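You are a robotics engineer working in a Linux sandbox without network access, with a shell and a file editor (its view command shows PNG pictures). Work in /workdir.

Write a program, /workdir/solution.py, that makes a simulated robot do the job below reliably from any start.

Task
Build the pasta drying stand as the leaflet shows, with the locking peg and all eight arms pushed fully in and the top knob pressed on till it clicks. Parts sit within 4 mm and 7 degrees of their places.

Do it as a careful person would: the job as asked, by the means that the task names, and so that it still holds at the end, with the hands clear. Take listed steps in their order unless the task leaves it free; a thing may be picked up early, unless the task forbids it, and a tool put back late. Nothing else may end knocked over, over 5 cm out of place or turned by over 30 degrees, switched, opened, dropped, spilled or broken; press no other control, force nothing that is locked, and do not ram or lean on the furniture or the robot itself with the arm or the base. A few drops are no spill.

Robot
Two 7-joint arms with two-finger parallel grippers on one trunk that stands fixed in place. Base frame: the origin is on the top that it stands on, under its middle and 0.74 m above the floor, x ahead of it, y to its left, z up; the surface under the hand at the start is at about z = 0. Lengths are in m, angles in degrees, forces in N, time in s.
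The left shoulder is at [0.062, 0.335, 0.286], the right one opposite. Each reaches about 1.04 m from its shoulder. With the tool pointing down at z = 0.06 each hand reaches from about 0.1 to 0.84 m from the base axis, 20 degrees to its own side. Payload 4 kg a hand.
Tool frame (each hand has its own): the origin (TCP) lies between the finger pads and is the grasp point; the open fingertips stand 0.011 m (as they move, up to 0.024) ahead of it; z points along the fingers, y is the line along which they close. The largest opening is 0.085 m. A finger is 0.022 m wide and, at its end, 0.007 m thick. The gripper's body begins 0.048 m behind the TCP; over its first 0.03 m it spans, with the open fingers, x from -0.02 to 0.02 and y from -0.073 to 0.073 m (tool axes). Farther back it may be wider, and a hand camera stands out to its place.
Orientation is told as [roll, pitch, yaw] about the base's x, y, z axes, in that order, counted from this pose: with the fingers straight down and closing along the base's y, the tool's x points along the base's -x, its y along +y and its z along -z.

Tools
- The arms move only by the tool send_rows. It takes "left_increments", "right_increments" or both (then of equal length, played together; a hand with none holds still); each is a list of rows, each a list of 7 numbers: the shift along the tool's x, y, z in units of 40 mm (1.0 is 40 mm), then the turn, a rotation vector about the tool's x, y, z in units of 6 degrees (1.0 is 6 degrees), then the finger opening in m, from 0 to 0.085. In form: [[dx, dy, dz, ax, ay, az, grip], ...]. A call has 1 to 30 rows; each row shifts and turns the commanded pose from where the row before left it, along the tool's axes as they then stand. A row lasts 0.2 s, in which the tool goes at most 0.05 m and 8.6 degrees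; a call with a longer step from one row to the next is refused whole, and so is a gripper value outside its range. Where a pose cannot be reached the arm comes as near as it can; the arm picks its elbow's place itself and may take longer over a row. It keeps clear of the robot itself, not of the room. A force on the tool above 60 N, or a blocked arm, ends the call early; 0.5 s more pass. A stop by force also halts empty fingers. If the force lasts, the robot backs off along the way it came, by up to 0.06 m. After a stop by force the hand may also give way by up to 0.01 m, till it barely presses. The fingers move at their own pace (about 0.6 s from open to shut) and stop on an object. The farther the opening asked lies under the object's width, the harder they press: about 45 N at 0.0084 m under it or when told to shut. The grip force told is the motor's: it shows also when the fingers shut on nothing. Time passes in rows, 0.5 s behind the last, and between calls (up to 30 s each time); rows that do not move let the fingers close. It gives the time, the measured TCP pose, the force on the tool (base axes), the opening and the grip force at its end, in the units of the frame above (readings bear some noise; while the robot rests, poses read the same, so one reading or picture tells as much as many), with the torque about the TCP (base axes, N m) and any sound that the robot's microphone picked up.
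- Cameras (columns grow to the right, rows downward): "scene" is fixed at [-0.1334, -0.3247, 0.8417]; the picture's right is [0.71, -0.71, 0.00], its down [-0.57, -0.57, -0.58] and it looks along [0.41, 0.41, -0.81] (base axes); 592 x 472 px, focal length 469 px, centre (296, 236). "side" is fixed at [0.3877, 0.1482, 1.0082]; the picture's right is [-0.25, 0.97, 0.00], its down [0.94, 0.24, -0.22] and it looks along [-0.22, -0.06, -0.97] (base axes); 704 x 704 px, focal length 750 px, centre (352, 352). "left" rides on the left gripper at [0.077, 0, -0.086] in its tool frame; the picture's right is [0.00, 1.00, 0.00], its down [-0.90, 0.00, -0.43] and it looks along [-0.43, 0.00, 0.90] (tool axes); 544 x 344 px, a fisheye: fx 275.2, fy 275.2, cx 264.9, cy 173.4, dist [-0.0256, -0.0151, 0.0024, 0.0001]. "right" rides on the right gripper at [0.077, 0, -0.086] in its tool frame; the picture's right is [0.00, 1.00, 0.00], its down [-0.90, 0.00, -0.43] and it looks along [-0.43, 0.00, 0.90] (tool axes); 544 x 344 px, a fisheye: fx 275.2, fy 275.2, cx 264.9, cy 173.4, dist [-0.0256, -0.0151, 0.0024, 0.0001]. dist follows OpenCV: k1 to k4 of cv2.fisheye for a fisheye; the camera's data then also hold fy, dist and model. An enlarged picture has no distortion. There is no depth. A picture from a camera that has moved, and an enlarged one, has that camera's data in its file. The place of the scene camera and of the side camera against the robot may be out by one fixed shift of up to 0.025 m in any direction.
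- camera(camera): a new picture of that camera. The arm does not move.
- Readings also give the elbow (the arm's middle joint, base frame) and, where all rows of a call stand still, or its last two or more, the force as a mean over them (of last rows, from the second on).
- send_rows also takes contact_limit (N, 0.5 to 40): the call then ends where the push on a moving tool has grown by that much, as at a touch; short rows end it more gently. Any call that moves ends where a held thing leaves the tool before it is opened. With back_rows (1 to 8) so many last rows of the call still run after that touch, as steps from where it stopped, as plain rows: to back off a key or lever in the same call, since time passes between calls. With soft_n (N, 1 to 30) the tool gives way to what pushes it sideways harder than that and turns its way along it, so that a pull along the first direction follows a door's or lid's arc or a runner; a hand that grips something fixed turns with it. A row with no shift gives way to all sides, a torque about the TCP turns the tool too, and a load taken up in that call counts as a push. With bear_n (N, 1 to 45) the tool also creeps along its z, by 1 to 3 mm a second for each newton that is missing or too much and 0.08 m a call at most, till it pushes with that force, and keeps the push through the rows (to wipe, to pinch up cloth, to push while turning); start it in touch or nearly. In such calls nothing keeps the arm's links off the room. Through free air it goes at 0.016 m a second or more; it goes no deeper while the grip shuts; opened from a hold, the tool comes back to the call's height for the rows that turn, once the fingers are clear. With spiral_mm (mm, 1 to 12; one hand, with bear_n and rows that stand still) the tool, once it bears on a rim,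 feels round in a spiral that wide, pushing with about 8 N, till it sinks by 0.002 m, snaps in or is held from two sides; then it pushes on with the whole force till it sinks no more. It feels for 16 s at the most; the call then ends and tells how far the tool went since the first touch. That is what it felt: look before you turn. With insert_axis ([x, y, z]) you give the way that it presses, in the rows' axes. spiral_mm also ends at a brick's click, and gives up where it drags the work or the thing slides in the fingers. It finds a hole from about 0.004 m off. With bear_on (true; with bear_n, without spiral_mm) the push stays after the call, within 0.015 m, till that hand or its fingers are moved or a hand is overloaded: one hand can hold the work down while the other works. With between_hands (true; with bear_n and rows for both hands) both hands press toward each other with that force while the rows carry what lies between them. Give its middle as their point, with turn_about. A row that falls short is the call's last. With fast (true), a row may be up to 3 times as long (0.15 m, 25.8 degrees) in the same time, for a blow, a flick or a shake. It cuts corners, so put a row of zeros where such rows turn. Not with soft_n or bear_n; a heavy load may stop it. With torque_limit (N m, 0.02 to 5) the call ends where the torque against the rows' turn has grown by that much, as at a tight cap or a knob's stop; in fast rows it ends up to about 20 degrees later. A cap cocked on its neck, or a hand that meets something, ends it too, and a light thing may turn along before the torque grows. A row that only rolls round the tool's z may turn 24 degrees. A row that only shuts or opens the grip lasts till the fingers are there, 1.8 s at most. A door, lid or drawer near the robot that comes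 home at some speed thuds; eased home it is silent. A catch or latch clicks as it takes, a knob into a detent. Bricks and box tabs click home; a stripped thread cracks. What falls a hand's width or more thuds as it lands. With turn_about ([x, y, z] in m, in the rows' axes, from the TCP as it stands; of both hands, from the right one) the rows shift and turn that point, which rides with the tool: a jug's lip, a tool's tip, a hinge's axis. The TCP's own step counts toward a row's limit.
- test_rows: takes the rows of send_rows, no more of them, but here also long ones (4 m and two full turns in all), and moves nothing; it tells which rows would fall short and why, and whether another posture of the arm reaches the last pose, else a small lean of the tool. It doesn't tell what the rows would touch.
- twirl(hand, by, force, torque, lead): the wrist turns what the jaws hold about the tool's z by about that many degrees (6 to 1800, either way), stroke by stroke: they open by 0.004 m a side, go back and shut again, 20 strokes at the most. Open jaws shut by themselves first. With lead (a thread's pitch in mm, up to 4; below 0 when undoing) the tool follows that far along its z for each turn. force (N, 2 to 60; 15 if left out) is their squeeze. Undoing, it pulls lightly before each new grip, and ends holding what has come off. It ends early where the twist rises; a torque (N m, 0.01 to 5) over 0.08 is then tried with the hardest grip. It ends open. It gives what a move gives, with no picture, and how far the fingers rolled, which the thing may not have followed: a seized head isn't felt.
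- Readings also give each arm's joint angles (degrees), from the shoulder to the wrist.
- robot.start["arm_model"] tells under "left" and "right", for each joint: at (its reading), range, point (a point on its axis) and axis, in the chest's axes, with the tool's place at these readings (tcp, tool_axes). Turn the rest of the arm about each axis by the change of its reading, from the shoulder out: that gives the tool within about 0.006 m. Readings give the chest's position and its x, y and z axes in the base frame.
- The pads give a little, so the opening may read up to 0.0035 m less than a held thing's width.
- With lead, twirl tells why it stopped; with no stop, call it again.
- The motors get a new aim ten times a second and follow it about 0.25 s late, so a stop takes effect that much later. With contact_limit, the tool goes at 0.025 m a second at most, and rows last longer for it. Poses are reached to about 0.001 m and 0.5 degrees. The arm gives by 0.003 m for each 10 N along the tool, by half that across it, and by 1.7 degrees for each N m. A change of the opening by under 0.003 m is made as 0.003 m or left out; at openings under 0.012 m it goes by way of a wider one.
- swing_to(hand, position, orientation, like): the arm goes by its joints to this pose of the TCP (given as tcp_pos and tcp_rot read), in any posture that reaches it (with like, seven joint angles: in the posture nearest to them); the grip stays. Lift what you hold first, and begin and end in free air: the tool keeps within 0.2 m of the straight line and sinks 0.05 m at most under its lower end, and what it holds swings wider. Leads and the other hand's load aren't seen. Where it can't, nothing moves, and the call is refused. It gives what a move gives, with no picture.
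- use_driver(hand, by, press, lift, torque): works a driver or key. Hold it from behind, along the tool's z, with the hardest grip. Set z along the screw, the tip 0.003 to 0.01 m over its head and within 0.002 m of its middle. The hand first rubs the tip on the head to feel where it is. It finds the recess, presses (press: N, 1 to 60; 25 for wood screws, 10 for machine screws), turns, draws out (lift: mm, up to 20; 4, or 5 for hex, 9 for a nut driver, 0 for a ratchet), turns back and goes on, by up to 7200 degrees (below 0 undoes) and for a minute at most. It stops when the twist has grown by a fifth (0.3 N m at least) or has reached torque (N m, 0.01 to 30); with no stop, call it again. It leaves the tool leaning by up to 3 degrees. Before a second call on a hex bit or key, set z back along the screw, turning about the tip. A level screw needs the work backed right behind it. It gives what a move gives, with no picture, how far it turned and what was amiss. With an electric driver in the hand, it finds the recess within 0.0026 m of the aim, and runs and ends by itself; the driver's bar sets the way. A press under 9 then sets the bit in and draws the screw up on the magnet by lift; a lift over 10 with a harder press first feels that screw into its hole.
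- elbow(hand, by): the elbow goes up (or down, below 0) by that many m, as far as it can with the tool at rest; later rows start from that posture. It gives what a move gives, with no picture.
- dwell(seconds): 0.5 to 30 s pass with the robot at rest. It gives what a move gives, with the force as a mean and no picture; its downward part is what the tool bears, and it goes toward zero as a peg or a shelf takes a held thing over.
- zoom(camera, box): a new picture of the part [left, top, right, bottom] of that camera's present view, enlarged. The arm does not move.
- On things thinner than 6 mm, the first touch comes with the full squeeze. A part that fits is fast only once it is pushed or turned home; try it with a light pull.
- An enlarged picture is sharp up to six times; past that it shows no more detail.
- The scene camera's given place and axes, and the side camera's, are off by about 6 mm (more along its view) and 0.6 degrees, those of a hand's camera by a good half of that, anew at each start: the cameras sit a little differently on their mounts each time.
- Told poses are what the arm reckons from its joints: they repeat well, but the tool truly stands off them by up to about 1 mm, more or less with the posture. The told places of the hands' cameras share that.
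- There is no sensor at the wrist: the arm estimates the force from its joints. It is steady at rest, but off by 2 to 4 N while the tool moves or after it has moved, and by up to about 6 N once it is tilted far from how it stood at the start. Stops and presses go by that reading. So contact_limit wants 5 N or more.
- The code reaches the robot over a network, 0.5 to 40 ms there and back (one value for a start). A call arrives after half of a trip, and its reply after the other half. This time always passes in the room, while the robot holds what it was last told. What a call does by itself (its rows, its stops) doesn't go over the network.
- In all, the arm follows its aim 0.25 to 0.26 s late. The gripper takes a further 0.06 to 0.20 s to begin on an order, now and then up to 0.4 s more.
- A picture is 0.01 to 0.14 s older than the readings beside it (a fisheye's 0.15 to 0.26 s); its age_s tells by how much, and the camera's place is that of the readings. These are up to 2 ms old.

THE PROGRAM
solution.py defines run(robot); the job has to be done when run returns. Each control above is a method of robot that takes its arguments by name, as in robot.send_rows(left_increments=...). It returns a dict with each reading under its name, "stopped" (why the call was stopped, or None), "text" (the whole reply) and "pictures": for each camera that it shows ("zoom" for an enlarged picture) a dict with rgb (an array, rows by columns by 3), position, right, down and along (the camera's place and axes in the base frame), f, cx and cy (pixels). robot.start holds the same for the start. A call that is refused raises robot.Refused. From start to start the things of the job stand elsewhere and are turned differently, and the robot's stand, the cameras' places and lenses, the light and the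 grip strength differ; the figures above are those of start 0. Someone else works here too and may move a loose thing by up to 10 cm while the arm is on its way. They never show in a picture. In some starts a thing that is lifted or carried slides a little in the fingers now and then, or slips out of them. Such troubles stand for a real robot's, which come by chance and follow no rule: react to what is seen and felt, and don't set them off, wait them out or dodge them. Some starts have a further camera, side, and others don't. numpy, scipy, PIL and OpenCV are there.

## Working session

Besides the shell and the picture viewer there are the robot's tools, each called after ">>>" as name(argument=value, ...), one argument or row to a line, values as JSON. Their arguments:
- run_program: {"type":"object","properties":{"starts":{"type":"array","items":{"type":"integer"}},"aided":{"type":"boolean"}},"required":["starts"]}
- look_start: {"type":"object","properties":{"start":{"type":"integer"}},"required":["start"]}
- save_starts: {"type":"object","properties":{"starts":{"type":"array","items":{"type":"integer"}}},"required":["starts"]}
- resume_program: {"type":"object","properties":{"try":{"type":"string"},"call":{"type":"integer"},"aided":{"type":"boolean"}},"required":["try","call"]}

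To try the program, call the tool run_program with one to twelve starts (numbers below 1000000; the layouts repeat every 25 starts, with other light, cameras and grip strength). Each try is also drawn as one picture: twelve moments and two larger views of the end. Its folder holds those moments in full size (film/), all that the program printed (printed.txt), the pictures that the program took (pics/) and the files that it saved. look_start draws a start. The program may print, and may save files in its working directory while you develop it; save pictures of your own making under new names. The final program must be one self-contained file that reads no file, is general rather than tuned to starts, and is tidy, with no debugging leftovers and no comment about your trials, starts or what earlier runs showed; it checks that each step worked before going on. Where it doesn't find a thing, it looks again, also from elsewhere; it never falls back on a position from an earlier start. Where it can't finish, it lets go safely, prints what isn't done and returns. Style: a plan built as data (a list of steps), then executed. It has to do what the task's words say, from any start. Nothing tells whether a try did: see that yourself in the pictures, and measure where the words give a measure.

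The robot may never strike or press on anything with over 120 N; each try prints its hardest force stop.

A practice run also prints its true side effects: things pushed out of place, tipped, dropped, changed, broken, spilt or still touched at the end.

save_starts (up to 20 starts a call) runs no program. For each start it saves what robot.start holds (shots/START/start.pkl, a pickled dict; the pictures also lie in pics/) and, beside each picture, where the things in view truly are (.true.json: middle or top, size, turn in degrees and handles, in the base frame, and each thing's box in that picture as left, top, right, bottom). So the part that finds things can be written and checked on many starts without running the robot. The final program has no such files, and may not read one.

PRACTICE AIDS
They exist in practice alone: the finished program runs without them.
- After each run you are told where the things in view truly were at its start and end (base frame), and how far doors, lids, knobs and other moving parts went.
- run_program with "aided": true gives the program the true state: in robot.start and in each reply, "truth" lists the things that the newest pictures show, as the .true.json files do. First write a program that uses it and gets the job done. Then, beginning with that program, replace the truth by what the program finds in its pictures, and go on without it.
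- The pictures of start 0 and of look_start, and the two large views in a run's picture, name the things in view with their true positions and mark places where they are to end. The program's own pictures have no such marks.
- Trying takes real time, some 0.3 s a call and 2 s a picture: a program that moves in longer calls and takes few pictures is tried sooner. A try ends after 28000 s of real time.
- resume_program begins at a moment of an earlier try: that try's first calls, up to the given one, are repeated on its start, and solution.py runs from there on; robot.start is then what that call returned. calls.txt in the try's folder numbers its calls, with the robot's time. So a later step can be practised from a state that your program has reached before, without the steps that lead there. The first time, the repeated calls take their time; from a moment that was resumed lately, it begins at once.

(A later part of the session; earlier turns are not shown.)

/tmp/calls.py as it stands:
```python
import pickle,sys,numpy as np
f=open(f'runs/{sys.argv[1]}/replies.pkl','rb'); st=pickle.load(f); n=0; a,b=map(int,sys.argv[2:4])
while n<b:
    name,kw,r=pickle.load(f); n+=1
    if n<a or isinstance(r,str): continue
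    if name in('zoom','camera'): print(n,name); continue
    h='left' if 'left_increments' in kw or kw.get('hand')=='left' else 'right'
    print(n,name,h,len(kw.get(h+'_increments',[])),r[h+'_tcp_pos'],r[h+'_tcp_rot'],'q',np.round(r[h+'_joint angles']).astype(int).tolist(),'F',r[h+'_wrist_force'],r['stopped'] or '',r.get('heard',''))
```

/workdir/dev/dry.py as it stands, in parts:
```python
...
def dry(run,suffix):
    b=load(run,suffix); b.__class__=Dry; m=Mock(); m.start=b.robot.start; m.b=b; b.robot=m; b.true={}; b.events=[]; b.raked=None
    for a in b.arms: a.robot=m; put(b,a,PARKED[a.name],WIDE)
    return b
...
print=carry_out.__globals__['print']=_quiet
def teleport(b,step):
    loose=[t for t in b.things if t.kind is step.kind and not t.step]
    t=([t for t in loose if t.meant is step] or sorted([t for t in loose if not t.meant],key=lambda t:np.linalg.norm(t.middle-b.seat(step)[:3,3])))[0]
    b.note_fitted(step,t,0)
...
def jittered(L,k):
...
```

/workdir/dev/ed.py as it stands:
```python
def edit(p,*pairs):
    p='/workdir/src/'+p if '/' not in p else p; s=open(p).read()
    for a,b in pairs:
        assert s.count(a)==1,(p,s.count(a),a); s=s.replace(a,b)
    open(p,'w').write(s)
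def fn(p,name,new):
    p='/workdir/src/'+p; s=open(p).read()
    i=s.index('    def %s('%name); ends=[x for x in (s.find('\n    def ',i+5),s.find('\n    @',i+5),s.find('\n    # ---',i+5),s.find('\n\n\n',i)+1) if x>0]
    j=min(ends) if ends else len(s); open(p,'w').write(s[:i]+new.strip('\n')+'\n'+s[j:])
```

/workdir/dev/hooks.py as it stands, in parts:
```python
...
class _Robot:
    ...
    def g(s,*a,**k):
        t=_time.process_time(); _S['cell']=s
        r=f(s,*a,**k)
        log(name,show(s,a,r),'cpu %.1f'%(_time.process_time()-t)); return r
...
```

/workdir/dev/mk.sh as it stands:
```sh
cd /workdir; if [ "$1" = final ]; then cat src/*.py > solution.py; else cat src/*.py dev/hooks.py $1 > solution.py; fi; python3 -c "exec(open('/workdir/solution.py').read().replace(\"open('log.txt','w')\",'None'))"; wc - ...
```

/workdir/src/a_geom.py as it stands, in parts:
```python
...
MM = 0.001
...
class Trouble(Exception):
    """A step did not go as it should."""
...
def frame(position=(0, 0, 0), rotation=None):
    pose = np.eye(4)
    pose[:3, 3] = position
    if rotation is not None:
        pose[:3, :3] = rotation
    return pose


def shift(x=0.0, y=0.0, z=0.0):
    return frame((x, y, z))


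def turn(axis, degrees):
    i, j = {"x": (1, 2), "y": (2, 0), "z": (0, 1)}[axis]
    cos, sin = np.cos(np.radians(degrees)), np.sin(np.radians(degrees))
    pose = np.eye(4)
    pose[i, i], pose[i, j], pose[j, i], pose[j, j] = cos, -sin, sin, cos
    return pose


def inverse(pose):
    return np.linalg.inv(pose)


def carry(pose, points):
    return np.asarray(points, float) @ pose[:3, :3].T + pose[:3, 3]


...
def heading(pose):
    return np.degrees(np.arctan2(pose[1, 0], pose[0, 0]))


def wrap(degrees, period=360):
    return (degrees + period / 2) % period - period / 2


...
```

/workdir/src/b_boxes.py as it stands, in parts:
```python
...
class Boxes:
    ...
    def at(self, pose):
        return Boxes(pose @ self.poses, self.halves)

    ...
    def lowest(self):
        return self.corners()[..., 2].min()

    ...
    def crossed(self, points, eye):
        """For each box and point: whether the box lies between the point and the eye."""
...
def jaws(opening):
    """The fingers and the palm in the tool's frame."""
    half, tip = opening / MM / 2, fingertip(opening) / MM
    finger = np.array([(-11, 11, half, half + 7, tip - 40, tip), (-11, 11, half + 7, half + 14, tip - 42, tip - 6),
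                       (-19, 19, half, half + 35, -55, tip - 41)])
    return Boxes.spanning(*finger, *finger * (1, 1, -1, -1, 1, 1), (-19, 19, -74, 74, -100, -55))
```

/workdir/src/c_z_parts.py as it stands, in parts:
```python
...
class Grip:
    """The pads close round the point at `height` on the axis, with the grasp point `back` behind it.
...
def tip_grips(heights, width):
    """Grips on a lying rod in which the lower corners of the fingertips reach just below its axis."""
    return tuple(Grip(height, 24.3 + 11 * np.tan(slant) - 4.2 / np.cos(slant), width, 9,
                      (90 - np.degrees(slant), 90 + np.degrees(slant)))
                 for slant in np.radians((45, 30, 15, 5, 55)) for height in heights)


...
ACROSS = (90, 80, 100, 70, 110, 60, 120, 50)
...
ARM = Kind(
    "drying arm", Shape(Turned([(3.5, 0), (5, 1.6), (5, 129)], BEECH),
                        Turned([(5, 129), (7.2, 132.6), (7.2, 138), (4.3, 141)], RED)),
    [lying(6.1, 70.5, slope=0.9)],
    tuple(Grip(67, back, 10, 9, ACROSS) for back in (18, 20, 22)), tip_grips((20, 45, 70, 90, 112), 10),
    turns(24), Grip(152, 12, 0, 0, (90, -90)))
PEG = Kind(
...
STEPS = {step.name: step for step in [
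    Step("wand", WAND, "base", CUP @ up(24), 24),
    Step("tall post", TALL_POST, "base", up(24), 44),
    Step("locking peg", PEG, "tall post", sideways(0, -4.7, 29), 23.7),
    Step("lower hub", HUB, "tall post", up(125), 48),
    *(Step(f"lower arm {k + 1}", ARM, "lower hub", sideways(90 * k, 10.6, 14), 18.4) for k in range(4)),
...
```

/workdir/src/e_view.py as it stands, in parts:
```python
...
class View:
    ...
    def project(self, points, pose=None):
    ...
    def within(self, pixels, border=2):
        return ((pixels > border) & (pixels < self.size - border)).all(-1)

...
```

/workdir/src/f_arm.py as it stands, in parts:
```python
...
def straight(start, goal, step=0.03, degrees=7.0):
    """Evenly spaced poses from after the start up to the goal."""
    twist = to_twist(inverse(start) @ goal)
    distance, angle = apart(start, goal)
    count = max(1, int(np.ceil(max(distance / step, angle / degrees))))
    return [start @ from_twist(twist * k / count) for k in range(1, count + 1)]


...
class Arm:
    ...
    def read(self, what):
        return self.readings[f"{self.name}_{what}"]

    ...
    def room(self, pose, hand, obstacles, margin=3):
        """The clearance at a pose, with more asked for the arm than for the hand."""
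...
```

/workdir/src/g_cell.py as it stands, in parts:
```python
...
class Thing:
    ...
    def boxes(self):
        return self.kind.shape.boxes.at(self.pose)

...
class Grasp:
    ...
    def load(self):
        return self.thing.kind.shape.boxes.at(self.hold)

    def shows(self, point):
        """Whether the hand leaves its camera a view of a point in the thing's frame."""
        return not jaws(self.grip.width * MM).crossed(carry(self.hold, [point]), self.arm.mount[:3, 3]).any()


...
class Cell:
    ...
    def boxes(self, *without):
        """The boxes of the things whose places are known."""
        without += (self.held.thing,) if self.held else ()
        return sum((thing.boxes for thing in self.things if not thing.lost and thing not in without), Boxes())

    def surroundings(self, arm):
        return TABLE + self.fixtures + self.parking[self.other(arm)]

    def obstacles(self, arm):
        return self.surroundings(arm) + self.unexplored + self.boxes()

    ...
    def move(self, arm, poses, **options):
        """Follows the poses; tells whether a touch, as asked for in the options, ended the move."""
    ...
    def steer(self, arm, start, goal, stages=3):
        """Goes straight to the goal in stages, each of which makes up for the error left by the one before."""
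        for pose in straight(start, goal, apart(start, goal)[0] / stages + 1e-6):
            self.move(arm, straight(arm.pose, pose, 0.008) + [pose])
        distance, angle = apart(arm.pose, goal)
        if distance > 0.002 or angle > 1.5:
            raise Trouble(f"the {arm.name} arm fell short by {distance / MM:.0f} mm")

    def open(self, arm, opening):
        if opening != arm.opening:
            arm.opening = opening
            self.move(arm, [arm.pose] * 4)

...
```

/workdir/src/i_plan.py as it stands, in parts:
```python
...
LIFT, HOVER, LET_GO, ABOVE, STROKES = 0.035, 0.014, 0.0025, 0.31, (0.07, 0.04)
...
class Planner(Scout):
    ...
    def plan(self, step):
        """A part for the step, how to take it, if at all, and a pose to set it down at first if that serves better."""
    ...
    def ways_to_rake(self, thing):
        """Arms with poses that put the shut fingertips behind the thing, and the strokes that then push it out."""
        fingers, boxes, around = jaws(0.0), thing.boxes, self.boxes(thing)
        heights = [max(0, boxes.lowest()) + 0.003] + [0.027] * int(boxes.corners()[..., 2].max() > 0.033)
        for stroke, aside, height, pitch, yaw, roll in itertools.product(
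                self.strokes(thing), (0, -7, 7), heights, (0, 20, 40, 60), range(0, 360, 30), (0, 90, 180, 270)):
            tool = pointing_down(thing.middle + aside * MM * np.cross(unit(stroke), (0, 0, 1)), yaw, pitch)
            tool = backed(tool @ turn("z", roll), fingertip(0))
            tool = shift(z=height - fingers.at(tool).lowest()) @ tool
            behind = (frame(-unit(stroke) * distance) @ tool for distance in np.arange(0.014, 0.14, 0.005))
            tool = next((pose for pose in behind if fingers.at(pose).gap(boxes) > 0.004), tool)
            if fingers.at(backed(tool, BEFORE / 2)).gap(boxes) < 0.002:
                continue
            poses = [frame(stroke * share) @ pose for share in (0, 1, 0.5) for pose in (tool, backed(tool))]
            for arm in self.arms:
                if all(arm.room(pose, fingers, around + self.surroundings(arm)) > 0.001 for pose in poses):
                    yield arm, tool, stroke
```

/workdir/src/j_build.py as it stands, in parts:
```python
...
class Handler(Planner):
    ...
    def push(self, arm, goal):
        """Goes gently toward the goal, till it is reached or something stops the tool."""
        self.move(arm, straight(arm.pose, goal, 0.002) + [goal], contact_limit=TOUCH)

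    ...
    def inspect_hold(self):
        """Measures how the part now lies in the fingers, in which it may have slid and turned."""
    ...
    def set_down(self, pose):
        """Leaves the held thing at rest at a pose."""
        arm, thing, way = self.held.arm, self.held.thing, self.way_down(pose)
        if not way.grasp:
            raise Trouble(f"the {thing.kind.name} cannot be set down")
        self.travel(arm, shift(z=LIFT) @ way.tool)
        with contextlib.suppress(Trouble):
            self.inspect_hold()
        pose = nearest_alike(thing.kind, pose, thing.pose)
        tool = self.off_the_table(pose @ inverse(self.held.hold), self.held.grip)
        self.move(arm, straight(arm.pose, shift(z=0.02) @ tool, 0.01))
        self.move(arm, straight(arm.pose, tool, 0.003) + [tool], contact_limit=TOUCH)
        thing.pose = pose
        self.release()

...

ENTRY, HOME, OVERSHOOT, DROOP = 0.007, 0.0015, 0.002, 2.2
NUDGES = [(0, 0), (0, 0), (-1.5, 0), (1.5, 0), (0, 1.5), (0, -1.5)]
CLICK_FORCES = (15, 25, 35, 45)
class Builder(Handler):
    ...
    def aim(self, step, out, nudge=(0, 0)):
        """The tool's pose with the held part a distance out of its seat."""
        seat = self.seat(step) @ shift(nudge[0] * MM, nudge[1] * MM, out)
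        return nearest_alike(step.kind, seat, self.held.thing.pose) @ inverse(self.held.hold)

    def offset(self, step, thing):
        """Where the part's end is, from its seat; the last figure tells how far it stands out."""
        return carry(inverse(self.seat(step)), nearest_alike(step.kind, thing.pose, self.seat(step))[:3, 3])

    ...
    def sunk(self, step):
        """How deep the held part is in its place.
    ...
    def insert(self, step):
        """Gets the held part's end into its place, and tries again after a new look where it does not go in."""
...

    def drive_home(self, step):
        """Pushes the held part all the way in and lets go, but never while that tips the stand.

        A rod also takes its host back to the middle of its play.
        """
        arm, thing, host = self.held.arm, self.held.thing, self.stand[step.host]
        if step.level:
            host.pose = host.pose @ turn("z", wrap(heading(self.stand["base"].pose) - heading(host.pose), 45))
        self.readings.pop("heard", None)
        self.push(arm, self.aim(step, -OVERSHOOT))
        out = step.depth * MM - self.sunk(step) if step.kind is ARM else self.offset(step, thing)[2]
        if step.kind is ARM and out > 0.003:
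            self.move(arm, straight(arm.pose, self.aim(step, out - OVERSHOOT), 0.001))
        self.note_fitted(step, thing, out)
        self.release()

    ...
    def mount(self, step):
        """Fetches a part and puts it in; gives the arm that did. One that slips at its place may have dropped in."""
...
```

View /tmp/a.png

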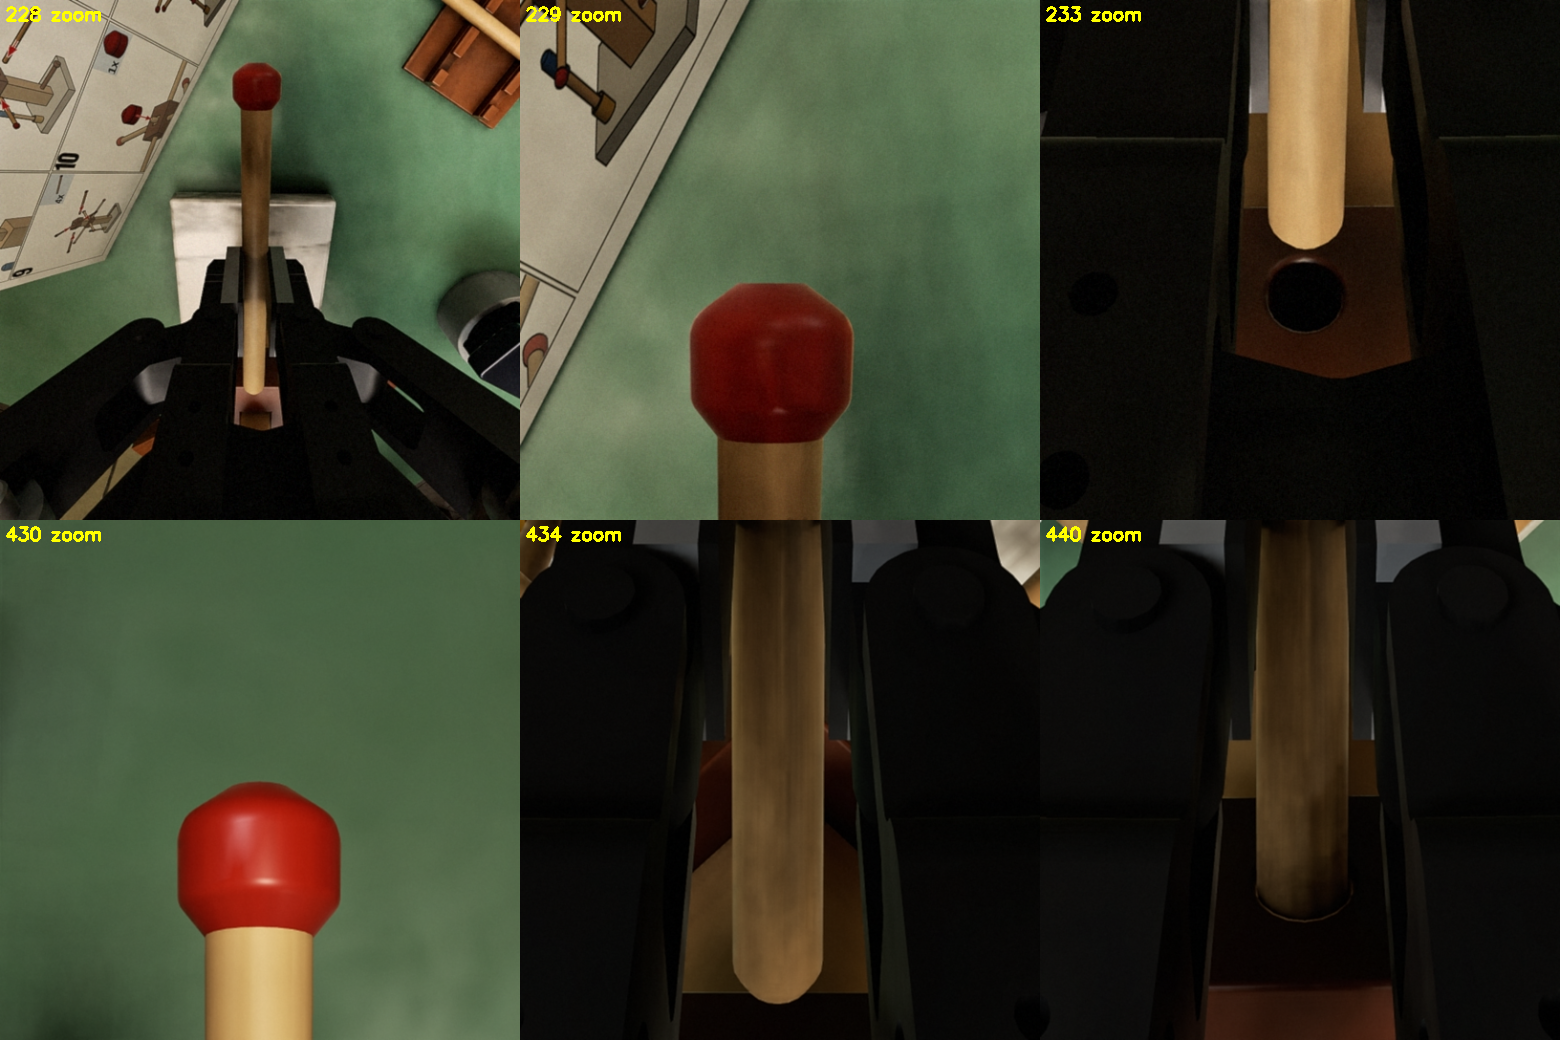

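```bash
cd /workdir; python3 /tmp/calls.py 034_start28 533 552 | cut -c1-230; python3 /tmp/calls.py 034_start28 553 572 | grep -E "force|changed" | cut -c1-230; ls runs/034_start28/film | head -20; cat src/h_scout.py | sed -n 1,232p
```

```text
533 send_rows left 4 [0.1441, 0.0036, 0.0892] [0.0, 25.4, -60.0] q [45, 47, -42, 100, 21, 68, 144] F [-1.0, 2.9, 0.1]  
534 send_rows left 30 [0.1111, -0.0073, 0.1058] [-18.0, -47.8, 144.3] q [80, 56, 15, 80, -18, 97, -16] F [-1.6, 2.2, -0.3]  
535 send_rows left 19 [0.1364, 0.0227, 0.0688] [-59.7, 0.0, -149.9] q [88, 69, 37, 78, -27, 106, -72] F [-1.6, 4.4, 1.1]  
536 send_rows left 30 [0.1117, 0.0656, 0.0407] [-60.1, 0.2, -150.0] q [90, 69, 36, 88, -28, 97, -70] F [-1.9, 3.7, 1.6]  
537 send_rows left 2 [0.1106, 0.0675, 0.0395] [-60.1, 0.2, -150.0] q [90, 69, 36, 88, -28, 97, -70] F [-1.0, 2.8, 0.3]  
538 send_rows left 30 [0.1326, 0.012, 0.0389] [-60.1, 0.2, -150.0] q [87, 73, 36, 74, -29, 106, -74] F [-2.9, 3.8, 2.3]  
539 send_rows left 6 [0.1362, 0.0026, 0.0391] [-60.1, 0.2, -150.0] q [86, 74, 35, 71, -29, 107, -75] F [-2.4, 2.7, 2.3]  
540 send_rows left 7 [0.1629, -0.0429, 0.0688] [-60.1, 0.2, -150.0] q [81, 75, 32, 56, -27, 117, -80] F [-0.9, 3.0, 1.8]  
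541 send_rows left 4 [0.1623, -0.0432, 0.0688] [-60.1, 0.2, -150.0] q [81, 75, 32, 56, -27, 117, -80] F [-2.0, 3.3, 0.9]  
542 send_rows left 19 [0.2412, 0.0745, 0.3597] [-0.4, 4.7, -119.7] q [112, 1, 56, 96, 3, 86, -117] F [0.9, 0.1, -0.5]  
543 camera
544 send_rows left 30 [0.2395, 0.0748, 0.3599] [3.1, 1.7, 45.4] q [94, 1, 43, 96, -3, 86, 84] F [-1.1, -0.3, -0.7]  
545 send_rows left 9 [0.2403, 0.0737, 0.3596] [-0.2, 4.8, -0.2] q [90, 2, 40, 96, -5, 86, 132] F [-0.3, 2.7, -0.1]  
546 camera
547 send_rows left 21 [0.2402, 0.0741, 0.3606] [-0.3, 4.9, 119.9] q [91, -5, 34, 101, 3, 78, 2] F [0.5, 0.6, -0.2]  
548 camera
549 send_rows left 28 [0.1449, 0.0023, 0.0887] [-0.3, 24.9, -60.1] q [67, 39, -6, 101, -2, 64, 169] F [-1.8, 0.4, 1.6]  
550 zoom
551 send_rows left 2 [0.1462, 0.0018, 0.0889] [-0.1, 25.3, -60.0] q [66, 40, -8, 101, -1, 64, 168] F [0.6, 1.2, -0.3]  
552 zoom
00_0s.png
01_61s.png
02_101s.png
03_160s.png
04_243s.png
05_365s.png
06_561s.png
07_775s.png
08_1025s.png
09_1212s.png
10_1426s.png
11_1625s.png


# ---------------------------------------------------------------- finding and measuring the things

STATIONS = [
    ("right", (0.30, -0.36), 90), ("right", (0.44, -0.20), 180), ("right", (0.32, -0.06), -90),
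    ("left", (0.28, 0.40), -90), ("left", (0.44, 0.30), 180), ("left", (0.30, 0.16), 90)]
MORE_STATIONS = [
    ("left", (0.24, 0.10), 30), ("left", (0.50, 0.20), 120), ("left", (0.42, 0.46), -45),
    ("right", (0.50, -0.30), -60), ("right", (0.22, -0.10), 0), ("right", (0.30, 0.10), -120)]
SEARCHED = (-0.04, -0.58), (0.68, 0.56)
LIKELY, FAINT, AGREED = 0.15, 0.33, 0.4


def all_round(*pitches):
    return [pointing_down((0, 0, 0), yaw, pitch) for yaw in range(0, 360, 60) for pitch in pitches]


def distinct(poses, shape):
    """The poses without those that put the shape nearly where an earlier one does."""
    kept = []
    for pose in poses:
        if all(np.linalg.norm(carry(pose, shape.middle) - carry(other, shape.middle)) > 0.012
               or apart(pose, other)[1] > 20 for other in kept):
            kept.append(pose)
    return kept


def loosely(thing, millimetres, degrees, height=0.8, slope=0.4):
    """A covariance for a thing that may have shifted and turned, mainly on the level that it rests on."""
    return spread((millimetres, millimetres, height), (slope, slope, degrees), thing.pose, frame(thing.middle))


class Scout(Cell):
    """Finds the things with the hand cameras and keeps their poses true."""

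    def __init__(self, robot):
        super().__init__(robot)
        self.stand, self.shots, self.sought = {}, [], GROUPS
        self.tours = itertools.cycle((STATIONS, MORE_STATIONS))

    def tour(self, stations):
        """Wide views from high stations, each with its arm and the tool's pose."""
        shots = []
        for arm in self.arms:
            self.climb(arm)
        for name, place, yaw in stations:
            arm = self.arms[HANDS.index(name)]
            if not self.holds(arm):
                self.prepare(arm, WIDE)
            try:
                self.travel(arm, pointing_down((*place, HIGH), yaw, 5))
            except Trouble as trouble:
                print(f"looking from elsewhere: {trouble}")
            shots.append((self.wide(arm), arm, arm.pose))
        return shots

    @staticmethod
    def survey(shots):
        for view, arm, tool in shots:
            view.pose = tool @ arm.mount
        return Survey([view for view, _, _ in shots], *SEARCHED)

    def rise(self):
        """Takes both hands up from wherever they start."""
        for arm in self.arms:
            self.move(arm, straight(arm.pose, raised(arm.pose, HIGH)))
        for arm in self.arms:
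            arm.swing(PARKED[arm.name])

    def find_base(self):
        self.shots += self.tour(next(self.tours))
        if not self.find([(BASE, np.eye(4))], self.survey(self.shots)):
            raise Trouble("the marble base is not found")
        self.stand["base"] = self.things[0]

    def find_parts(self):
        survey = self.survey(self.shots)
        self.sought = [group for group in self.sought if not self.find(group, survey)]
        if self.sought:
            self.shots = self.shots[-len(STATIONS):] + self.tour(next(self.tours))
            raise Trouble("not found: " + ", ".join(group[-1][0].name for group in self.sought))
        self.unexplored = Boxes()

    def find(self, group, survey):
        """Adds a group's things where the survey, and then a closer look, show them."""
        shape = Shape(members=[(kind.shape, pose) for kind, pose in group])
        rated = survey.candidates(shape, [np.eye(4)], self.boxes())
        candidates = [pose for likeness, pose in rated if likeness > LIKELY]
        if group[0][0] is LEAFLET:
            return self.find_leaflet(candidates, survey.views)
        for pose in distinct(candidates, shape)[:4]:
            whole = Thing(group[0][0] if len(group) == 1 else Kind(group[0][0].name, shape), pose)
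            if self.confirm(whole, loosely(whole, 6, 6) if self.stand else spread(6, (1, 1, 4))):
                self.things += [Thing(kind, levelled(whole.pose) @ inner) for kind, inner in group]
                return True
        return False

    def find_leaflet(self, candidates, views):
        """Adds the leaflet, and with it the furniture that stands behind it at the table's far edge."""
        ahead = [pose for pose in candidates if pose[0, 3] > 0.35 and abs(heading(pose)) < 45]
        fits = [measure(views, LEAFLET.shape, pose, spread((8, 20, 0.1), (0.1, 0.1, 3))) for pose in ahead[:12]]
        if fits:
            leaflet = Thing(LEAFLET, max(fits, key=lambda fit: fit[2])[0])
            self.things.append(leaflet)
            self.fixtures += BEHIND_LEAFLET.at(shift(leaflet.pose[0, 3]))
        return bool(fits)

    def calibrate(self, name):
        """Learns how the camera sits on the hand, from the base seen in many attitudes."""
        arm = self.arms[HANDS.index(name)]
        base, hand, obstacles = self.stand["base"], self.hand(arm), self.obstacles(arm)
        poses = []
        for k, yaw in enumerate(range(0, 360, 45)):
            choices = [raised(pointing_down(base.middle, yaw, pitch) @ shift(z=-0.2), HIGH * (k % 2))
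                       for pitch in ((0, 15, -15), (-15, 0, 15), (25, 10, -10))[k % 3]]
            poses += [pose for pose in choices if arm.room(pose, hand, obstacles) > 0.012][:1]
        poses.sort(key=lambda pose: arm.chain.solve(pose)[6])
        shots = []
        for pose in poses[::1 if arm.posture[6] < 0 else -1]:
            with contextlib.suppress(Trouble):
                self.travel(arm, pose)
                shots += [(view, arm.pose) for view in self.zoom(arm, base.middle, 0.115)]
        mount, pose, agreeing = hand_eye(shots, BASE.shape, base.pose, arm.mount)
        if agreeing < 4:
            raise Trouble(f"the {arm.name} camera could not be calibrated")
        arm.mount, base.pose = mount, pose

    def cover(self, *things):
        """All that may hide the things, the hand's load included."""
        carried = self.held.thing.boxes if self.held and self.held.thing not in things else Boxes()
        return self.boxes(*things) + carried

    def refine(self, thing, views, *priors, or_at=()):
        """Corrects a thing's pose if the views show it near there; tells whether they do.

        A later prior, or another pose to start from, has to explain the views better than the first.
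        """
        guesses = itertools.product((thing.pose, *or_at), priors)
        fits = [measure(views, thing.kind.shape, pose, prior, self.cover(thing)) for pose, prior in guesses]
        pose, _, support = fits[np.argmax([fit[2] - 0.02 * min(rank, 2) for rank, fit in enumerate(fits)])]
        if support > AGREED:
            thing.pose = pose
        return support > AGREED

    def close_up(self, arm, thing):
        return self.zoom(arm, thing.middle, thing.kind.shape.radius + 0.012)

    def approach(self, thing, focus, *attitudes, arm=None):
        """Takes the given or the nearer arm to where it sees the thing well, and gives that arm.

        The lists of attitudes are tried in turn.
        """
        arms = [arm] if arm else sorted(self.arms, key=lambda arm: np.linalg.norm(arm.chain.points[1] - focus))
        for choices, arm in itertools.product(attitudes, arms):
            for pose in self.vantages(arm, thing, focus, choices)[:3]:
                with contextlib.suppress(Trouble):
                    self.travel(arm, pose)
                    return arm
        raise Trouble(f"no camera can get a view of the {thing.kind.name}")

    def confirm(self, thing, prior, sides=1):
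        """Looks closely, from so many sides at least, at where a thing is supposed to be."""
        post, guess, views = thing.kind is TALL_POST, thing.pose, []
        focus = carry(guess, (0, 0, 0.06)) if post else thing.middle
        attitudes = [all_round(-20), all_round(0)] if post else [all_round(0, 25)]
        for looks in range(1, 4):
            try:
                arm = self.approach(thing, focus, *attitudes)
            except Trouble:
                return False
            views += self.close_up(arm, thing)
            thing.pose = guess
            if not self.refine(thing, views, prior, or_at=thing.kind.look_alikes(guess)):
                return False
            thing.pose = thing.kind.at_rest(thing.pose)
            if looks >= sides and (not post or self.find_cross_hole(arm, thing)):
                return True
            attitudes.insert(0, [turn("z", yaw) @ arm.pose for yaw in (110, 160, -110)])
        return False

    def find_cross_hole(self, arm, post):
        """Tells the post's drilled faces from its plain ones, which look alike from afar."""
        hole, votes = CROSS_HOLES[0], set()
        for view, quarter in itertools.product(self.zoom(arm, carry(post.pose, (0, 0, 0.029)), 0.04), range(4)):
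            face = post.pose @ turn("z", 90 * quarter) @ hole.pose
            if unit(view.eye - face[:3, 3]) @ face[:3, 2] > 0.2 \
                    and view.sees(carry(face, 1.5 * hole.points), self.cover(post)).all():
                votes.add(view.shows_rim(hole, face) == (quarter % 2 == 0))
        if votes == {False}:
            post.pose = post.pose @ turn("z", 90)
        return len(votes) == 1

    def whereabouts(self, thing, survey):
        """The poses at which the survey shows a lost thing, the likeliest first; it may have dropped back, too."""
        shape, others = thing.kind.shape, self.boxes(thing)
        found = survey.candidates(shape, thing.kind.rests, others)
        if thing.rested is not None:
            propped = survey.candidates(shape, thing.kind.propped(), others)
            found += [(0.9 * likeness, pose) for likeness, pose in propped if shape.boxes.at(pose).gap(others) < 0.006]
            found.append((LIKELY + survey.likeness(shape, thing.rested, others), thing.rested))
        return [pose for likeness, pose in sorted(found, key=lambda entry: -entry[0]) if likeness > LIKELY]

    def relocate(self, thing):
        """Searches for a thing that is not where it was, first near there and then all over the table."""
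        arm = min(self.arms, key=lambda arm: np.linalg.norm(arm.chain.points[1] - thing.middle))
        place, last, shots, seen = np.clip(thing.middle[:2], (0.24, -0.4), (0.5, 0.45)), thing.pose, [], []
        twins = sum((other.boxes for other in self.things if other.kind is thing.kind and not other.lost), Boxes())
        shape = thing.kind.shape
        top = max(shape.boxes.at(rest).corners()[..., 2].max() for rest in thing.kind.rests)
        self.unexplored = Boxes.spanning((-100, 800, -600, 600, 0, top / MM + 24))
        try:
            for stations in ([(arm.name, place, yaw) for yaw in (-120, 0, 120)], STATIONS, MORE_STATIONS):
                shots += self.tour(stations)
                poses = seen + self.whereabouts(thing, self.survey(shots))
                for thing.pose in distinct(poses, shape)[len(seen):][:4]:
                    seen.append(thing.pose)
                    confirmed = self.confirm(thing, loosely(thing, 6, 8, 4, 5), sides=2)
                    if confirmed and not shape.clashes(thing.pose, twins):
                        thing.lost = False
                        return self.check_neighbours(thing)
        finally:
            self.unexplored = Boxes()
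        thing.pose = last
        raise Trouble(f"the {thing.kind.name} cannot be found")

    def check_neighbours(self, thing):
        """Measures anew the loose parts that a fallen or shifted thing may have nudged."""
        for other in self.things:
            loose = other is not thing and other.kind.grips and not other.step and not other.lost
            if loose and other.boxes.gap(thing.boxes) < 0.008:
                self.confirm(other, loosely(other, 6, 8, 1, 2))
```

```bash
cd /workdir/dev; cp -r ../src /tmp/src_before_035; PYTHONPATH=. python3 - <<'E'
from ed import *
edit('g_cell.py',('''        """Whether the hand leaves its camera a view of a point in the thing's frame."""
        return not jaws(self.grip.width * MM).crossed(carry(self.hold, [point]), self.arm.mount[:3, 3]).any()
''','''        """Whether the hand's camera has a view of a point in the thing's frame."""
        points, lens, camera = carry(self.hold, [point]), self.arm.lens, self.arm.mount
        hidden = jaws(self.grip.width * MM).crossed(points, camera[:3, 3]).any()
        return lens.within(lens.project(points, camera)).all() and not hidden
'''))
edit('c_z_parts.py',('''    tuple(Grip(67, back, 10, 9, ACROSS) for back in (18, 20, 22)), tip_grips((20, 45, 70, 90, 112), 10),
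''','''    tuple(Grip(height, back, 10, 9, ACROSS) for height, back in ((67, 18), (67, 20), (62, 20), (67, 22), (58, 22))),
    tip_grips((20, 45, 70, 90, 112), 10),
'''))
edit('i_plan.py',('''            tool = shift(z=height - fingers.at(tool).lowest()) @ tool
''','''            tool = shift(z=height - fingers[[0, 3]].at(tool).lowest()) @ tool
'''))
edit('j_build.py',('''ENTRY, HOME, OVERSHOOT, DROOP = 0.007, 0.0015, 0.002, 2.2
''','''ENTRY, HOME, OVERSHOOT, PLAY, DROOP, TWIST = 0.007, 0.0015, 0.002, 0.007, 2.2, 12
'''),('''    def drive_home(self, step):
        """Pushes the held part all the way in and lets go, but never while that tips the stand.

        A rod also takes its host back to the middle of its play.
        """
        arm, thing, host = self.held.arm, self.held.thing, self.stand[step.host]
        if step.level:
            host.pose = host.pose @ turn("z", wrap(heading(self.stand["base"].pose) - heading(host.pose), 45))
        self.readings.pop("heard", None)
        self.push(arm, self.aim(step, -OVERSHOOT))
        out = step.depth * MM - self.sunk(step) if step.kind is ARM else self.offset(step, thing)[2]
        if step.kind is ARM and out > 0.003:
''','''    def left_out(self, step):
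        """How far the held part still stands out of its seat."""
        return step.depth * MM - self.sunk(step) if step.kind is ARM else self.offset(step, self.held.thing)[2]

    def wriggle(self, step, out):
        """Turns a tight rod to and fro while it leans on the stand, which would tip before a firm push."""
        arm, seat, tool = self.held.arm, self.seat(step), self.aim(step, min(-OVERSHOOT, out - PLAY))
        around = self.surroundings(arm) + self.boxes(self.stand[step.host])
        ends = [seat @ turn("z", degrees) @ inverse(seat) @ tool for degrees in (-TWIST, TWIST)]
        ends = [end for end in ends if arm.room(end, jaws(self.held.grip.width * MM), around) > 0.002]
        stops = [arm.pose, tool, *(stop for end in ends * 6 for stop in (end, tool)), self.aim(step, -OVERSHOOT)]
        self.move(arm, [pose for start, goal in zip(stops, stops[1:]) for pose in straight(start, goal, 0.003, 5)])

    def drive_home(self, step):
        """Pushes the held part all the way in and lets go, but never while that tips the stand.

        A rod also takes its host back to the middle of its play.
        """
        arm, thing, host = self.held.arm, self.held.thing, self.stand[step.host]
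        if step.level:
            host.pose = host.pose @ turn("z", wrap(heading(self.stand["base"].pose) - heading(host.pose), 45))
        self.readings.pop("heard", None)
        self.push(arm, self.aim(step, -OVERSHOOT))
        out = self.left_out(step)
        for _ in range(6):
            if step.level and out > HOME:
                self.wriggle(step, out)
                out = self.left_out(step)
        if step.kind is ARM and out > 0.003:
'''),('''        self.inspect_hold()
        self.steer(arm, arm.pose, self.aim(step, depth + HOVER), stages=2)
''','''        self.inspect_hold()
        if step.level and not self.held.shows((0, 0, 0)):
            raise Trouble(f"the {step.kind.name} has slid too far in the fingers")
        self.steer(arm, arm.pose, self.aim(step, depth + HOVER), stages=2)
'''))
E
cd ..; sh dev/mk.sh; cat dev/dry.py dev/full.py
```

```text
2141 solution.py
# geometry-only simulation of the whole job, with perfect sight
from st import *
import builtins, copy
RUNS=dict(enumerate('022_start0 023_start1 023_start2 023_start3 024_start4 024_start5 027_start6 021_start7 021_start8 027_start9 023_start10 027_start11 027_start12'.split()))
RUNS[28]='033_start28'
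class Mock:
    class Refused(Exception): pass
    def __init__(s): s.width=0; s.calls=0; s.rows=0; s.least=(1,''); s.b=None
    def _set(s,arm,pose,opening):
        b=s.b; old=arm.posture; q=arm.chain.solve(pose); n=arm.name
        if q is None: q=old
        else: q[6]=old[6]+wrap(q[6]-old[6])
        return {n+'_tcp_pos':pose[:3,3].copy(),n+'_tcp_rot':Rotation.from_matrix((pose@DOWN)[:3,:3]).as_euler('xyz',degrees=True),n+'_joint angles':q,n+'_opening':opening,'stopped':None,'heard':'click'}
    def send_rows(s,left_increments=None,right_increments=None,**o):
        arm=s.b.arms[left_increments is None]; rows=left_increments or right_increments; p=arm.pose; s.calls+=1; s.rows+=len(rows)
        for k,r in enumerate(rows):
            if k%8==7: s.b.readings.update(s._set(arm,p,arm.read('opening')))
            assert np.linalg.norm(r[:3])*.04<=.05 and np.linalg.norm(r[3:6])*6<=8.6,r
            p=p@from_twist(np.r_[np.array(r[:3])*.04,np.radians(np.array(r[3:6])*6)])
        return s._set(arm,p,max(rows[-1][6],s.width if (s.b.holds(arm) or s.b.taking) else 0))
    def swing_to(s,hand,position,orientation,like):
        arm=s.b.arms[HANDS.index(hand)]; s.calls+=1
        r=s._set(arm,frame(position,Rotation.from_euler('xyz',orientation,degrees=True).as_matrix())@DOWN,arm.opening); r[hand+'_joint angles']=np.array(like); return r
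class Dry(Builder):
    taking=False
    def wide(s,arm): return None
    def zoom(s,*a): return []
    def survey(s,shots): return None
    def whereabouts(s,thing,survey): return [s.true.pop(thing,thing.pose)]
    def refine(s,thing,*a,**k): return thing not in s.true
    def find_cross_hole(s,*a): return True
    def sight(s,arm,step): return True
    def take(s,thing,grasp,tool):
        s.taking=True; s.robot.width=grasp.grip.width*MM
        s.events.append('take:%s'%grasp.arm.name[0])
        try: return Builder.take(s,thing,grasp,tool)
        finally: s.taking=False
    def set_down(s,pose): s.events.append('down'); return Builder.set_down(s,pose)
    def look_over(s,step,arm=None): return 0.0
    def push(s,arm,goal):
        a=arm.pose; Builder.push(s,arm,goal); t=s.raked
        if t is not None and abs((goal-a)[2,3])<1e-4:
            d=(goal-a)[:3,3]
            for f in np.arange(0,1.001,.02):
                pose=s.true.get(t,t.pose)
                if jaws(0.0).at(frame(d*f)@a).gap(t.kind.shape.boxes.at(pose))<0: s.true[t]=frame(d*.02)@pose
    def rake(s,thing,*a):
        s.raked=thing; s.events.append('rake')
        try: return Builder.rake(s,thing,*a)
        finally: s.raked=None
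def dry(run,suffix):
    b=load(run,suffix); b.__class__=Dry; m=Mock(); m.start=b.robot.start; m.b=b; b.robot=m; b.true={}; b.events=[]; b.raked=None
    for a in b.arms: a.robot=m; put(b,a,PARKED[a.name],WIDE)
    return b
MSG=[]
def _quiet(*a,**k):
    if k.pop('real',0): builtins.print(*a,**k,flush=True)
    else: MSG.append(' '.join(map(str,a)))
print=carry_out.__globals__['print']=_quiet
def teleport(b,step):
    loose=[t for t in b.things if t.kind is step.kind and not t.step]
    t=([t for t in loose if t.meant is step] or sorted([t for t in loose if not t.meant],key=lambda t:np.linalg.norm(t.middle-b.seat(step)[:3,3])))[0]
    b.note_fitted(step,t,0)
def displace(b,thing,g,far=.1):
    others=b.with_furniture(b.boxes(thing))
    for _ in range(200):
        d=turn('z',g.uniform(0,360))[:3,0]*g.uniform(.03,far); p=frame(thing.middle+d)@turn('z',g.uniform(-30,30))@frame(-thing.middle)@thing.pose
        if thing.kind.shape.boxes.at(up(1)@p).gap(others)>.01 and carry(p,thing.kind.shape.middle)[0]>0.02 and abs(p[1,3])<.55: return p
def top(b,extra=(),text='',size=520):
    im=np.full((size,size,3),255,np.uint8); k=size/1.2
    px=lambda p:np.c_[(0.6-p[:,1])*k,(0.75-p[:,0])*k].astype(np.int32)
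    for bx,col in [(b.with_furniture(Boxes()),(150,150,150)),(b.boxes(),(0,0,0)),*extra]:
        for c in bx.corners(): cv2.polylines(im,[cv2.convexHull(px(c))],True,col,1,cv2.LINE_AA)
    cv2.putText(im,text,(4,16),0,.5,(0,0,200),1); return im[int(.1*k):int(.85*k)] if not text else im
def case(L,name,k,prep=False):
    b=dry(RUNS[L],'keep_top_knob_within_reach'); step=STEPS[name]
    for task in PLAN:
        if task[0].startswith('keep'): carry_out(b,*task)
    for a in b.arms: put(b,a,PARKED[a.name],WIDE)
    for s in itertools.takewhile(lambda s:s is not step,STEPS.values()): teleport(b,s)
    loose=[t for t in b.things if t.kind is step.kind and not t.step]; t=([t for t in loose if t.meant is step] or loose)[0]
    if k: t.pose=displace(b,t,np.random.default_rng([L,k,len(name)]))
    b.events.clear(); return b,t,step
def jittered(L,k):
    b=dry(RUNS[L],'keep_top_knob_within_reach')
    if not k: return b
    g=np.random.default_rng([L,k,77]); T=b.things
    groups=[([T[0]],.025,20),([t for t in T if t.kind in(RACK,PEG,ARM)],.025,12),([t for t in T if t.kind in(WAND_BLOCK,WAND)],.035,45)]+[([t],.035,45) for t in T if t.kind in(TALL_POST,KNOB,SHORT_POST,HUB)]
    for grp,d,a in groups:
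        others=b.with_furniture(b.boxes(*grp)); mine=sum((t.boxes for t in grp),Boxes()); need=min(.03,mine.gap(others)-.001)
        for _ in range(100):
            c=grp[0].pose[:3,3]*(1,1,0); m=frame(c+(*g.uniform(-d,d,2),0))@turn('z',g.uniform(-a,a))@frame(-c)
            if grp[0] is T[0]:
                lf=next(t for t in T if t.kind is LEAFLET); ring=sum((s.kind.shape.boxes.at(m@b.seat(s)) for s in STEPS.values()),Boxes())
                if ring.gap(lf.boxes)<.02: continue
            if mine.at(m).gap(others)>need:
                for t in grp: t.pose=m@t.pose
                break
    return b
# full.py PART/OF JITTERS [layouts]: the whole job, dry
import sys; sys.path.insert(0,'/workdir/dev')
exec(open('/workdir/dev/dry.py').read())
carry_out.__globals__["ATTEMPTS"]=3
part,of=map(int,sys.argv[1].split('/')); layouts=[int(x) for x in sys.argv[3].split(',')] if len(sys.argv)>3 else list(range(13))
for k,L in list(itertools.product(map(int,sys.argv[2].split(',')),layouts))[part::of]:
    b=jittered(L,k); t0=time.process_time(); out=[]; MSG.clear(); ok=True
    for task in PLAN:
        if ok and task[0].startswith(('calib','keep','fit','take')):
            if task[0].startswith('calib'): continue
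            b.events.clear(); ok=carry_out(b,*task)
            if not ok or 'down' in b.events or 'rake' in b.events: out.append(task[0].replace(' the','').replace(' within reach','')+' '+' '.join(b.events))
    if not ok: cv2.imwrite('/tmp/F%d_%d.png'%(L,k),top(b,[],'L%d %d'%(L,k),800))
    print('OK  ' if ok else 'FAIL',L,k,out,sorted(set(MSG)) or '','calls',b.robot.calls,'rows',b.robot.rows,'%.0fs'%(time.process_time()-t0),real=1)
```

```bash
cd /workdir/dev; PYTHONPATH=. python3 - <<'E'
from ed import *
edit('j_build.py',('''        around = self.surroundings(arm) + self.boxes(self.stand[step.host])
''',''),('''jaws(self.held.grip.width * MM), around) > 0.002]''','''jaws(self.held.grip.width * MM), self.obstacles(arm)) > 0.002]'''))
E
cd ..; sh dev/mk.sh; cat > dev/rods.py <<'E'
# rods.py PART/OF layouts: choices for the rods with extreme camera mounts
import sys; sys.path.insert(0,'/workdir/dev')
exec(open('/workdir/dev/dry.py').read())
part,of=map(int,sys.argv[1].split('/'))
M={'back':load('034_start27','fit_upper_arm_1').arms[0].mount,'fore':load('034_start28','fit_upper_arm_1').arms[0].mount}
for L,m in list(itertools.product(map(int,sys.argv[2].split(',')),M))[part::of]:
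    b=jittered(L,0); out=[]; t0=time.process_time()
    for a in b.arms: a.mount=M[m]
    for s in STEPS.values():
        if s.level:
            t,c,stop=b.plan(s); g=c.grasp
            out.append('%s%d/%+.0f c%.1f%s'%(g.arm.name[0],(s.kind.grips+s.kind.spares).index(g.grip),np.degrees(np.arcsin(g.hold[2,2])),c.cost,' STOP' if stop is not None else '') if g else 'NONE')
        teleport(b,s)
    print(L,m,' | '.join(out),'%.0fs'%(time.process_time()-t0),real=1)
E
export OMP_NUM_THREADS=1; (python3 dev/rods.py 0/2 0,1,2,3,4,5,6,7,8,9,10,11,12 > /tmp/r0.txt 2>&1 &) ; timeout 560 python3 dev/rods.py 1/2 0,1,2,3,4,5,6,7,8,9,10,11,12 > /tmp/r1.txt 2>&1; sleep 5; sort -n /tmp/r0.txt /tmp/r1.txt
```

```text
2140 solution.py
0 back l0/-0 c1.6 | r0/-0 c0.8 | l0/-0 c0.9 | l0/-0 c1.1 | r0/-0 c0.9 | l0/-0 c1.0 | l0/-0 c1.1 | l0/-0 c1.6 | l0/-0 c0.7 27s
0 fore l0/-0 c1.6 | r0/-0 c0.8 | l0/-0 c0.9 | l0/-0 c1.1 | r0/-0 c0.9 | l0/-0 c1.0 | l0/-0 c1.1 | l0/-0 c1.6 | l0/-0 c0.7 27s
1 back r1/-0 c2.7 | l0/-0 c0.8 | l0/-0 c0.9 | l0/-0 c1.0 | l0/-0 c0.9 | l0/-0 c1.0 | l0/-0 c1.1 | l0/-0 c1.2 | l0/-0 c1.0 30s
1 fore r1/-0 c2.7 | l0/-0 c0.8 | l0/-0 c0.9 | l0/-0 c1.0 | l0/-0 c0.9 | l0/-0 c1.0 | l0/-0 c1.1 | l0/-0 c1.2 | l0/-0 c1.0 30s
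2 back r1/+10 c8.9 STOP | l0/-0 c0.8 | l0/-0 c0.9 | l0/-0 c1.9 | l0/-0 c1.2 | l2/+10 c3.9 | l2/+10 c4.0 | l20/+5 c8.2 STOP | l1/+10 c8.3 STOP 114s
2 fore r1/+10 c8.9 STOP | l0/-0 c0.8 | l0/-0 c0.9 | l0/-0 c1.9 | l0/-0 c1.2 | l3/+10 c2.3 | l3/+10 c3.4 | l3/+10 c4.3 | l3/+10 c4.2 52s
3 back r2/+20 c9.4 STOP | l0/-0 c0.8 | l0/-0 c0.9 | l0/-0 c1.1 | l0/-0 c1.0 | l0/-0 c1.5 | l2/+10 c3.0 | l2/+10 c4.1 | l4/-0 c4.9 50s
3 fore r2/+20 c9.4 STOP | l0/-0 c0.8 | l0/-0 c0.9 | l0/-0 c1.1 | l0/-0 c1.0 | l0/-0 c1.5 | l3/+10 c2.3 | l3/+10 c3.5 | l3/+10 c3.2 49s
4 back r2/+20 c10.4 STOP | l0/-0 c0.8 | l0/-0 c1.0 | l0/-0 c1.4 | l0/-0 c1.0 | l0/-0 c1.1 | l1/-10 c1.7 | l1/-0 c2.3 | l1/-0 c3.0 45s
4 fore r2/+20 c10.4 STOP | l0/-0 c0.8 | l0/-0 c1.0 | l0/-0 c1.4 | l0/-0 c1.0 | l0/-0 c1.1 | l1/-10 c1.7 | l1/-0 c2.3 | l1/-0 c3.0 47s
5 back r1/-0 c3.2 | l0/-0 c0.8 | l0/-0 c0.9 | l0/-0 c1.0 | l0/-0 c0.9 | l0/-0 c1.0 | l0/-0 c1.1 | l0/-0 c1.3 | r0/-0 c2.0 36s
5 fore r1/-0 c3.2 | l0/-0 c0.8 | l0/-0 c0.9 | l0/-0 c1.0 | l0/-0 c0.9 | l0/-0 c1.0 | l0/-0 c1.1 | l0/-0 c1.3 | r0/-0 c2.0 31s
6 back l0/-0 c1.5 | l0/-0 c0.8 | l0/-0 c0.9 | l0/-0 c1.5 | l0/-0 c1.4 | l0/-0 c0.9 | l0/-0 c1.0 | l2/+10 c2.2 | l0/-0 c0.7 35s
6 fore l0/-0 c1.5 | l0/-0 c0.8 | l0/-0 c0.9 | l0/-0 c1.5 | l0/-0 c1.4 | l0/-0 c0.9 | l0/-0 c1.0 | l2/+10 c2.2 | l0/-0 c0.7 34s
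7 back r1/-0 c3.7 | l0/-0 c0.8 | l0/-0 c0.9 | l0/-0 c1.0 | l0/-0 c1.8 | l0/-0 c1.0 | l0/-0 c1.1 | l0/-0 c1.2 | l1/-10 c1.6 36s
7 fore r1/-0 c3.7 | l0/-0 c0.8 | l0/-0 c0.9 | l0/-0 c1.0 | l0/-0 c1.8 | l0/-0 c1.0 | l0/-0 c1.1 | l0/-0 c1.2 | l1/-10 c1.6 36s
8 back r1/+10 c8.4 STOP | l0/-0 c0.8 | l0/-0 c0.9 | l0/-0 c1.1 | l0/-0 c0.9 | l0/-0 c1.3 | l0/-0 c2.1 | l0/-0 c3.1 | l0/-0 c3.0 51s
8 fore r1/+10 c8.4 STOP | l0/-0 c0.8 | l0/-0 c0.9 | l0/-0 c1.1 | l0/-0 c0.9 | l0/-0 c1.3 | l0/-0 c2.1 | l3/+10 c2.3 | l3/+10 c2.2 53s
9 back r1/-0 c1.9 | l0/-0 c0.8 | l0/-0 c0.9 | l0/-0 c1.1 | l0/-0 c1.1 | l0/-0 c1.0 | l0/-0 c1.1 | r0/-0 c1.8 | l0/-0 c2.1 33s
9 fore r1/-0 c1.9 | l0/-0 c0.8 | l0/-0 c0.9 | l0/-0 c1.1 | l0/-0 c1.1 | l0/-0 c1.0 | l0/-0 c1.1 | r0/-0 c1.8 | l0/-0 c2.1 33s
10 back r1/+10 c8.6 STOP | l0/-0 c0.8 | l0/-0 c0.9 | l0/-0 c1.1 | l0/-0 c1.1 | l0/-0 c1.0 | l0/-0 c1.3 | l0/-0 c3.2 | l0/-0 c3.0 52s
10 fore r1/+10 c8.6 STOP | l0/-0 c0.8 | l0/-0 c0.9 | l0/-0 c1.1 | l0/-0 c1.1 | l0/-0 c1.0 | l0/-0 c1.3 | l3/+10 c2.5 | l3/+10 c2.2 54s
11 fore r0/-0 c2.4 | l0/-0 c0.8 | l0/-0 c0.9 | l0/-0 c1.1 | r0/-0 c1.2 | l0/-0 c1.0 | l0/-0 c1.1 | r0/-0 c1.2 | r0/-0 c1.2 33s
12 fore r1/-0 c3.3 | l0/-0 c0.8 | l0/-0 c0.9 | l0/-0 c1.1 | l0/-0 c1.0 | l0/-0 c0.9 | l0/-0 c1.0 | l0/-0 c1.2 | l0/-0 c1.0 33s
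```

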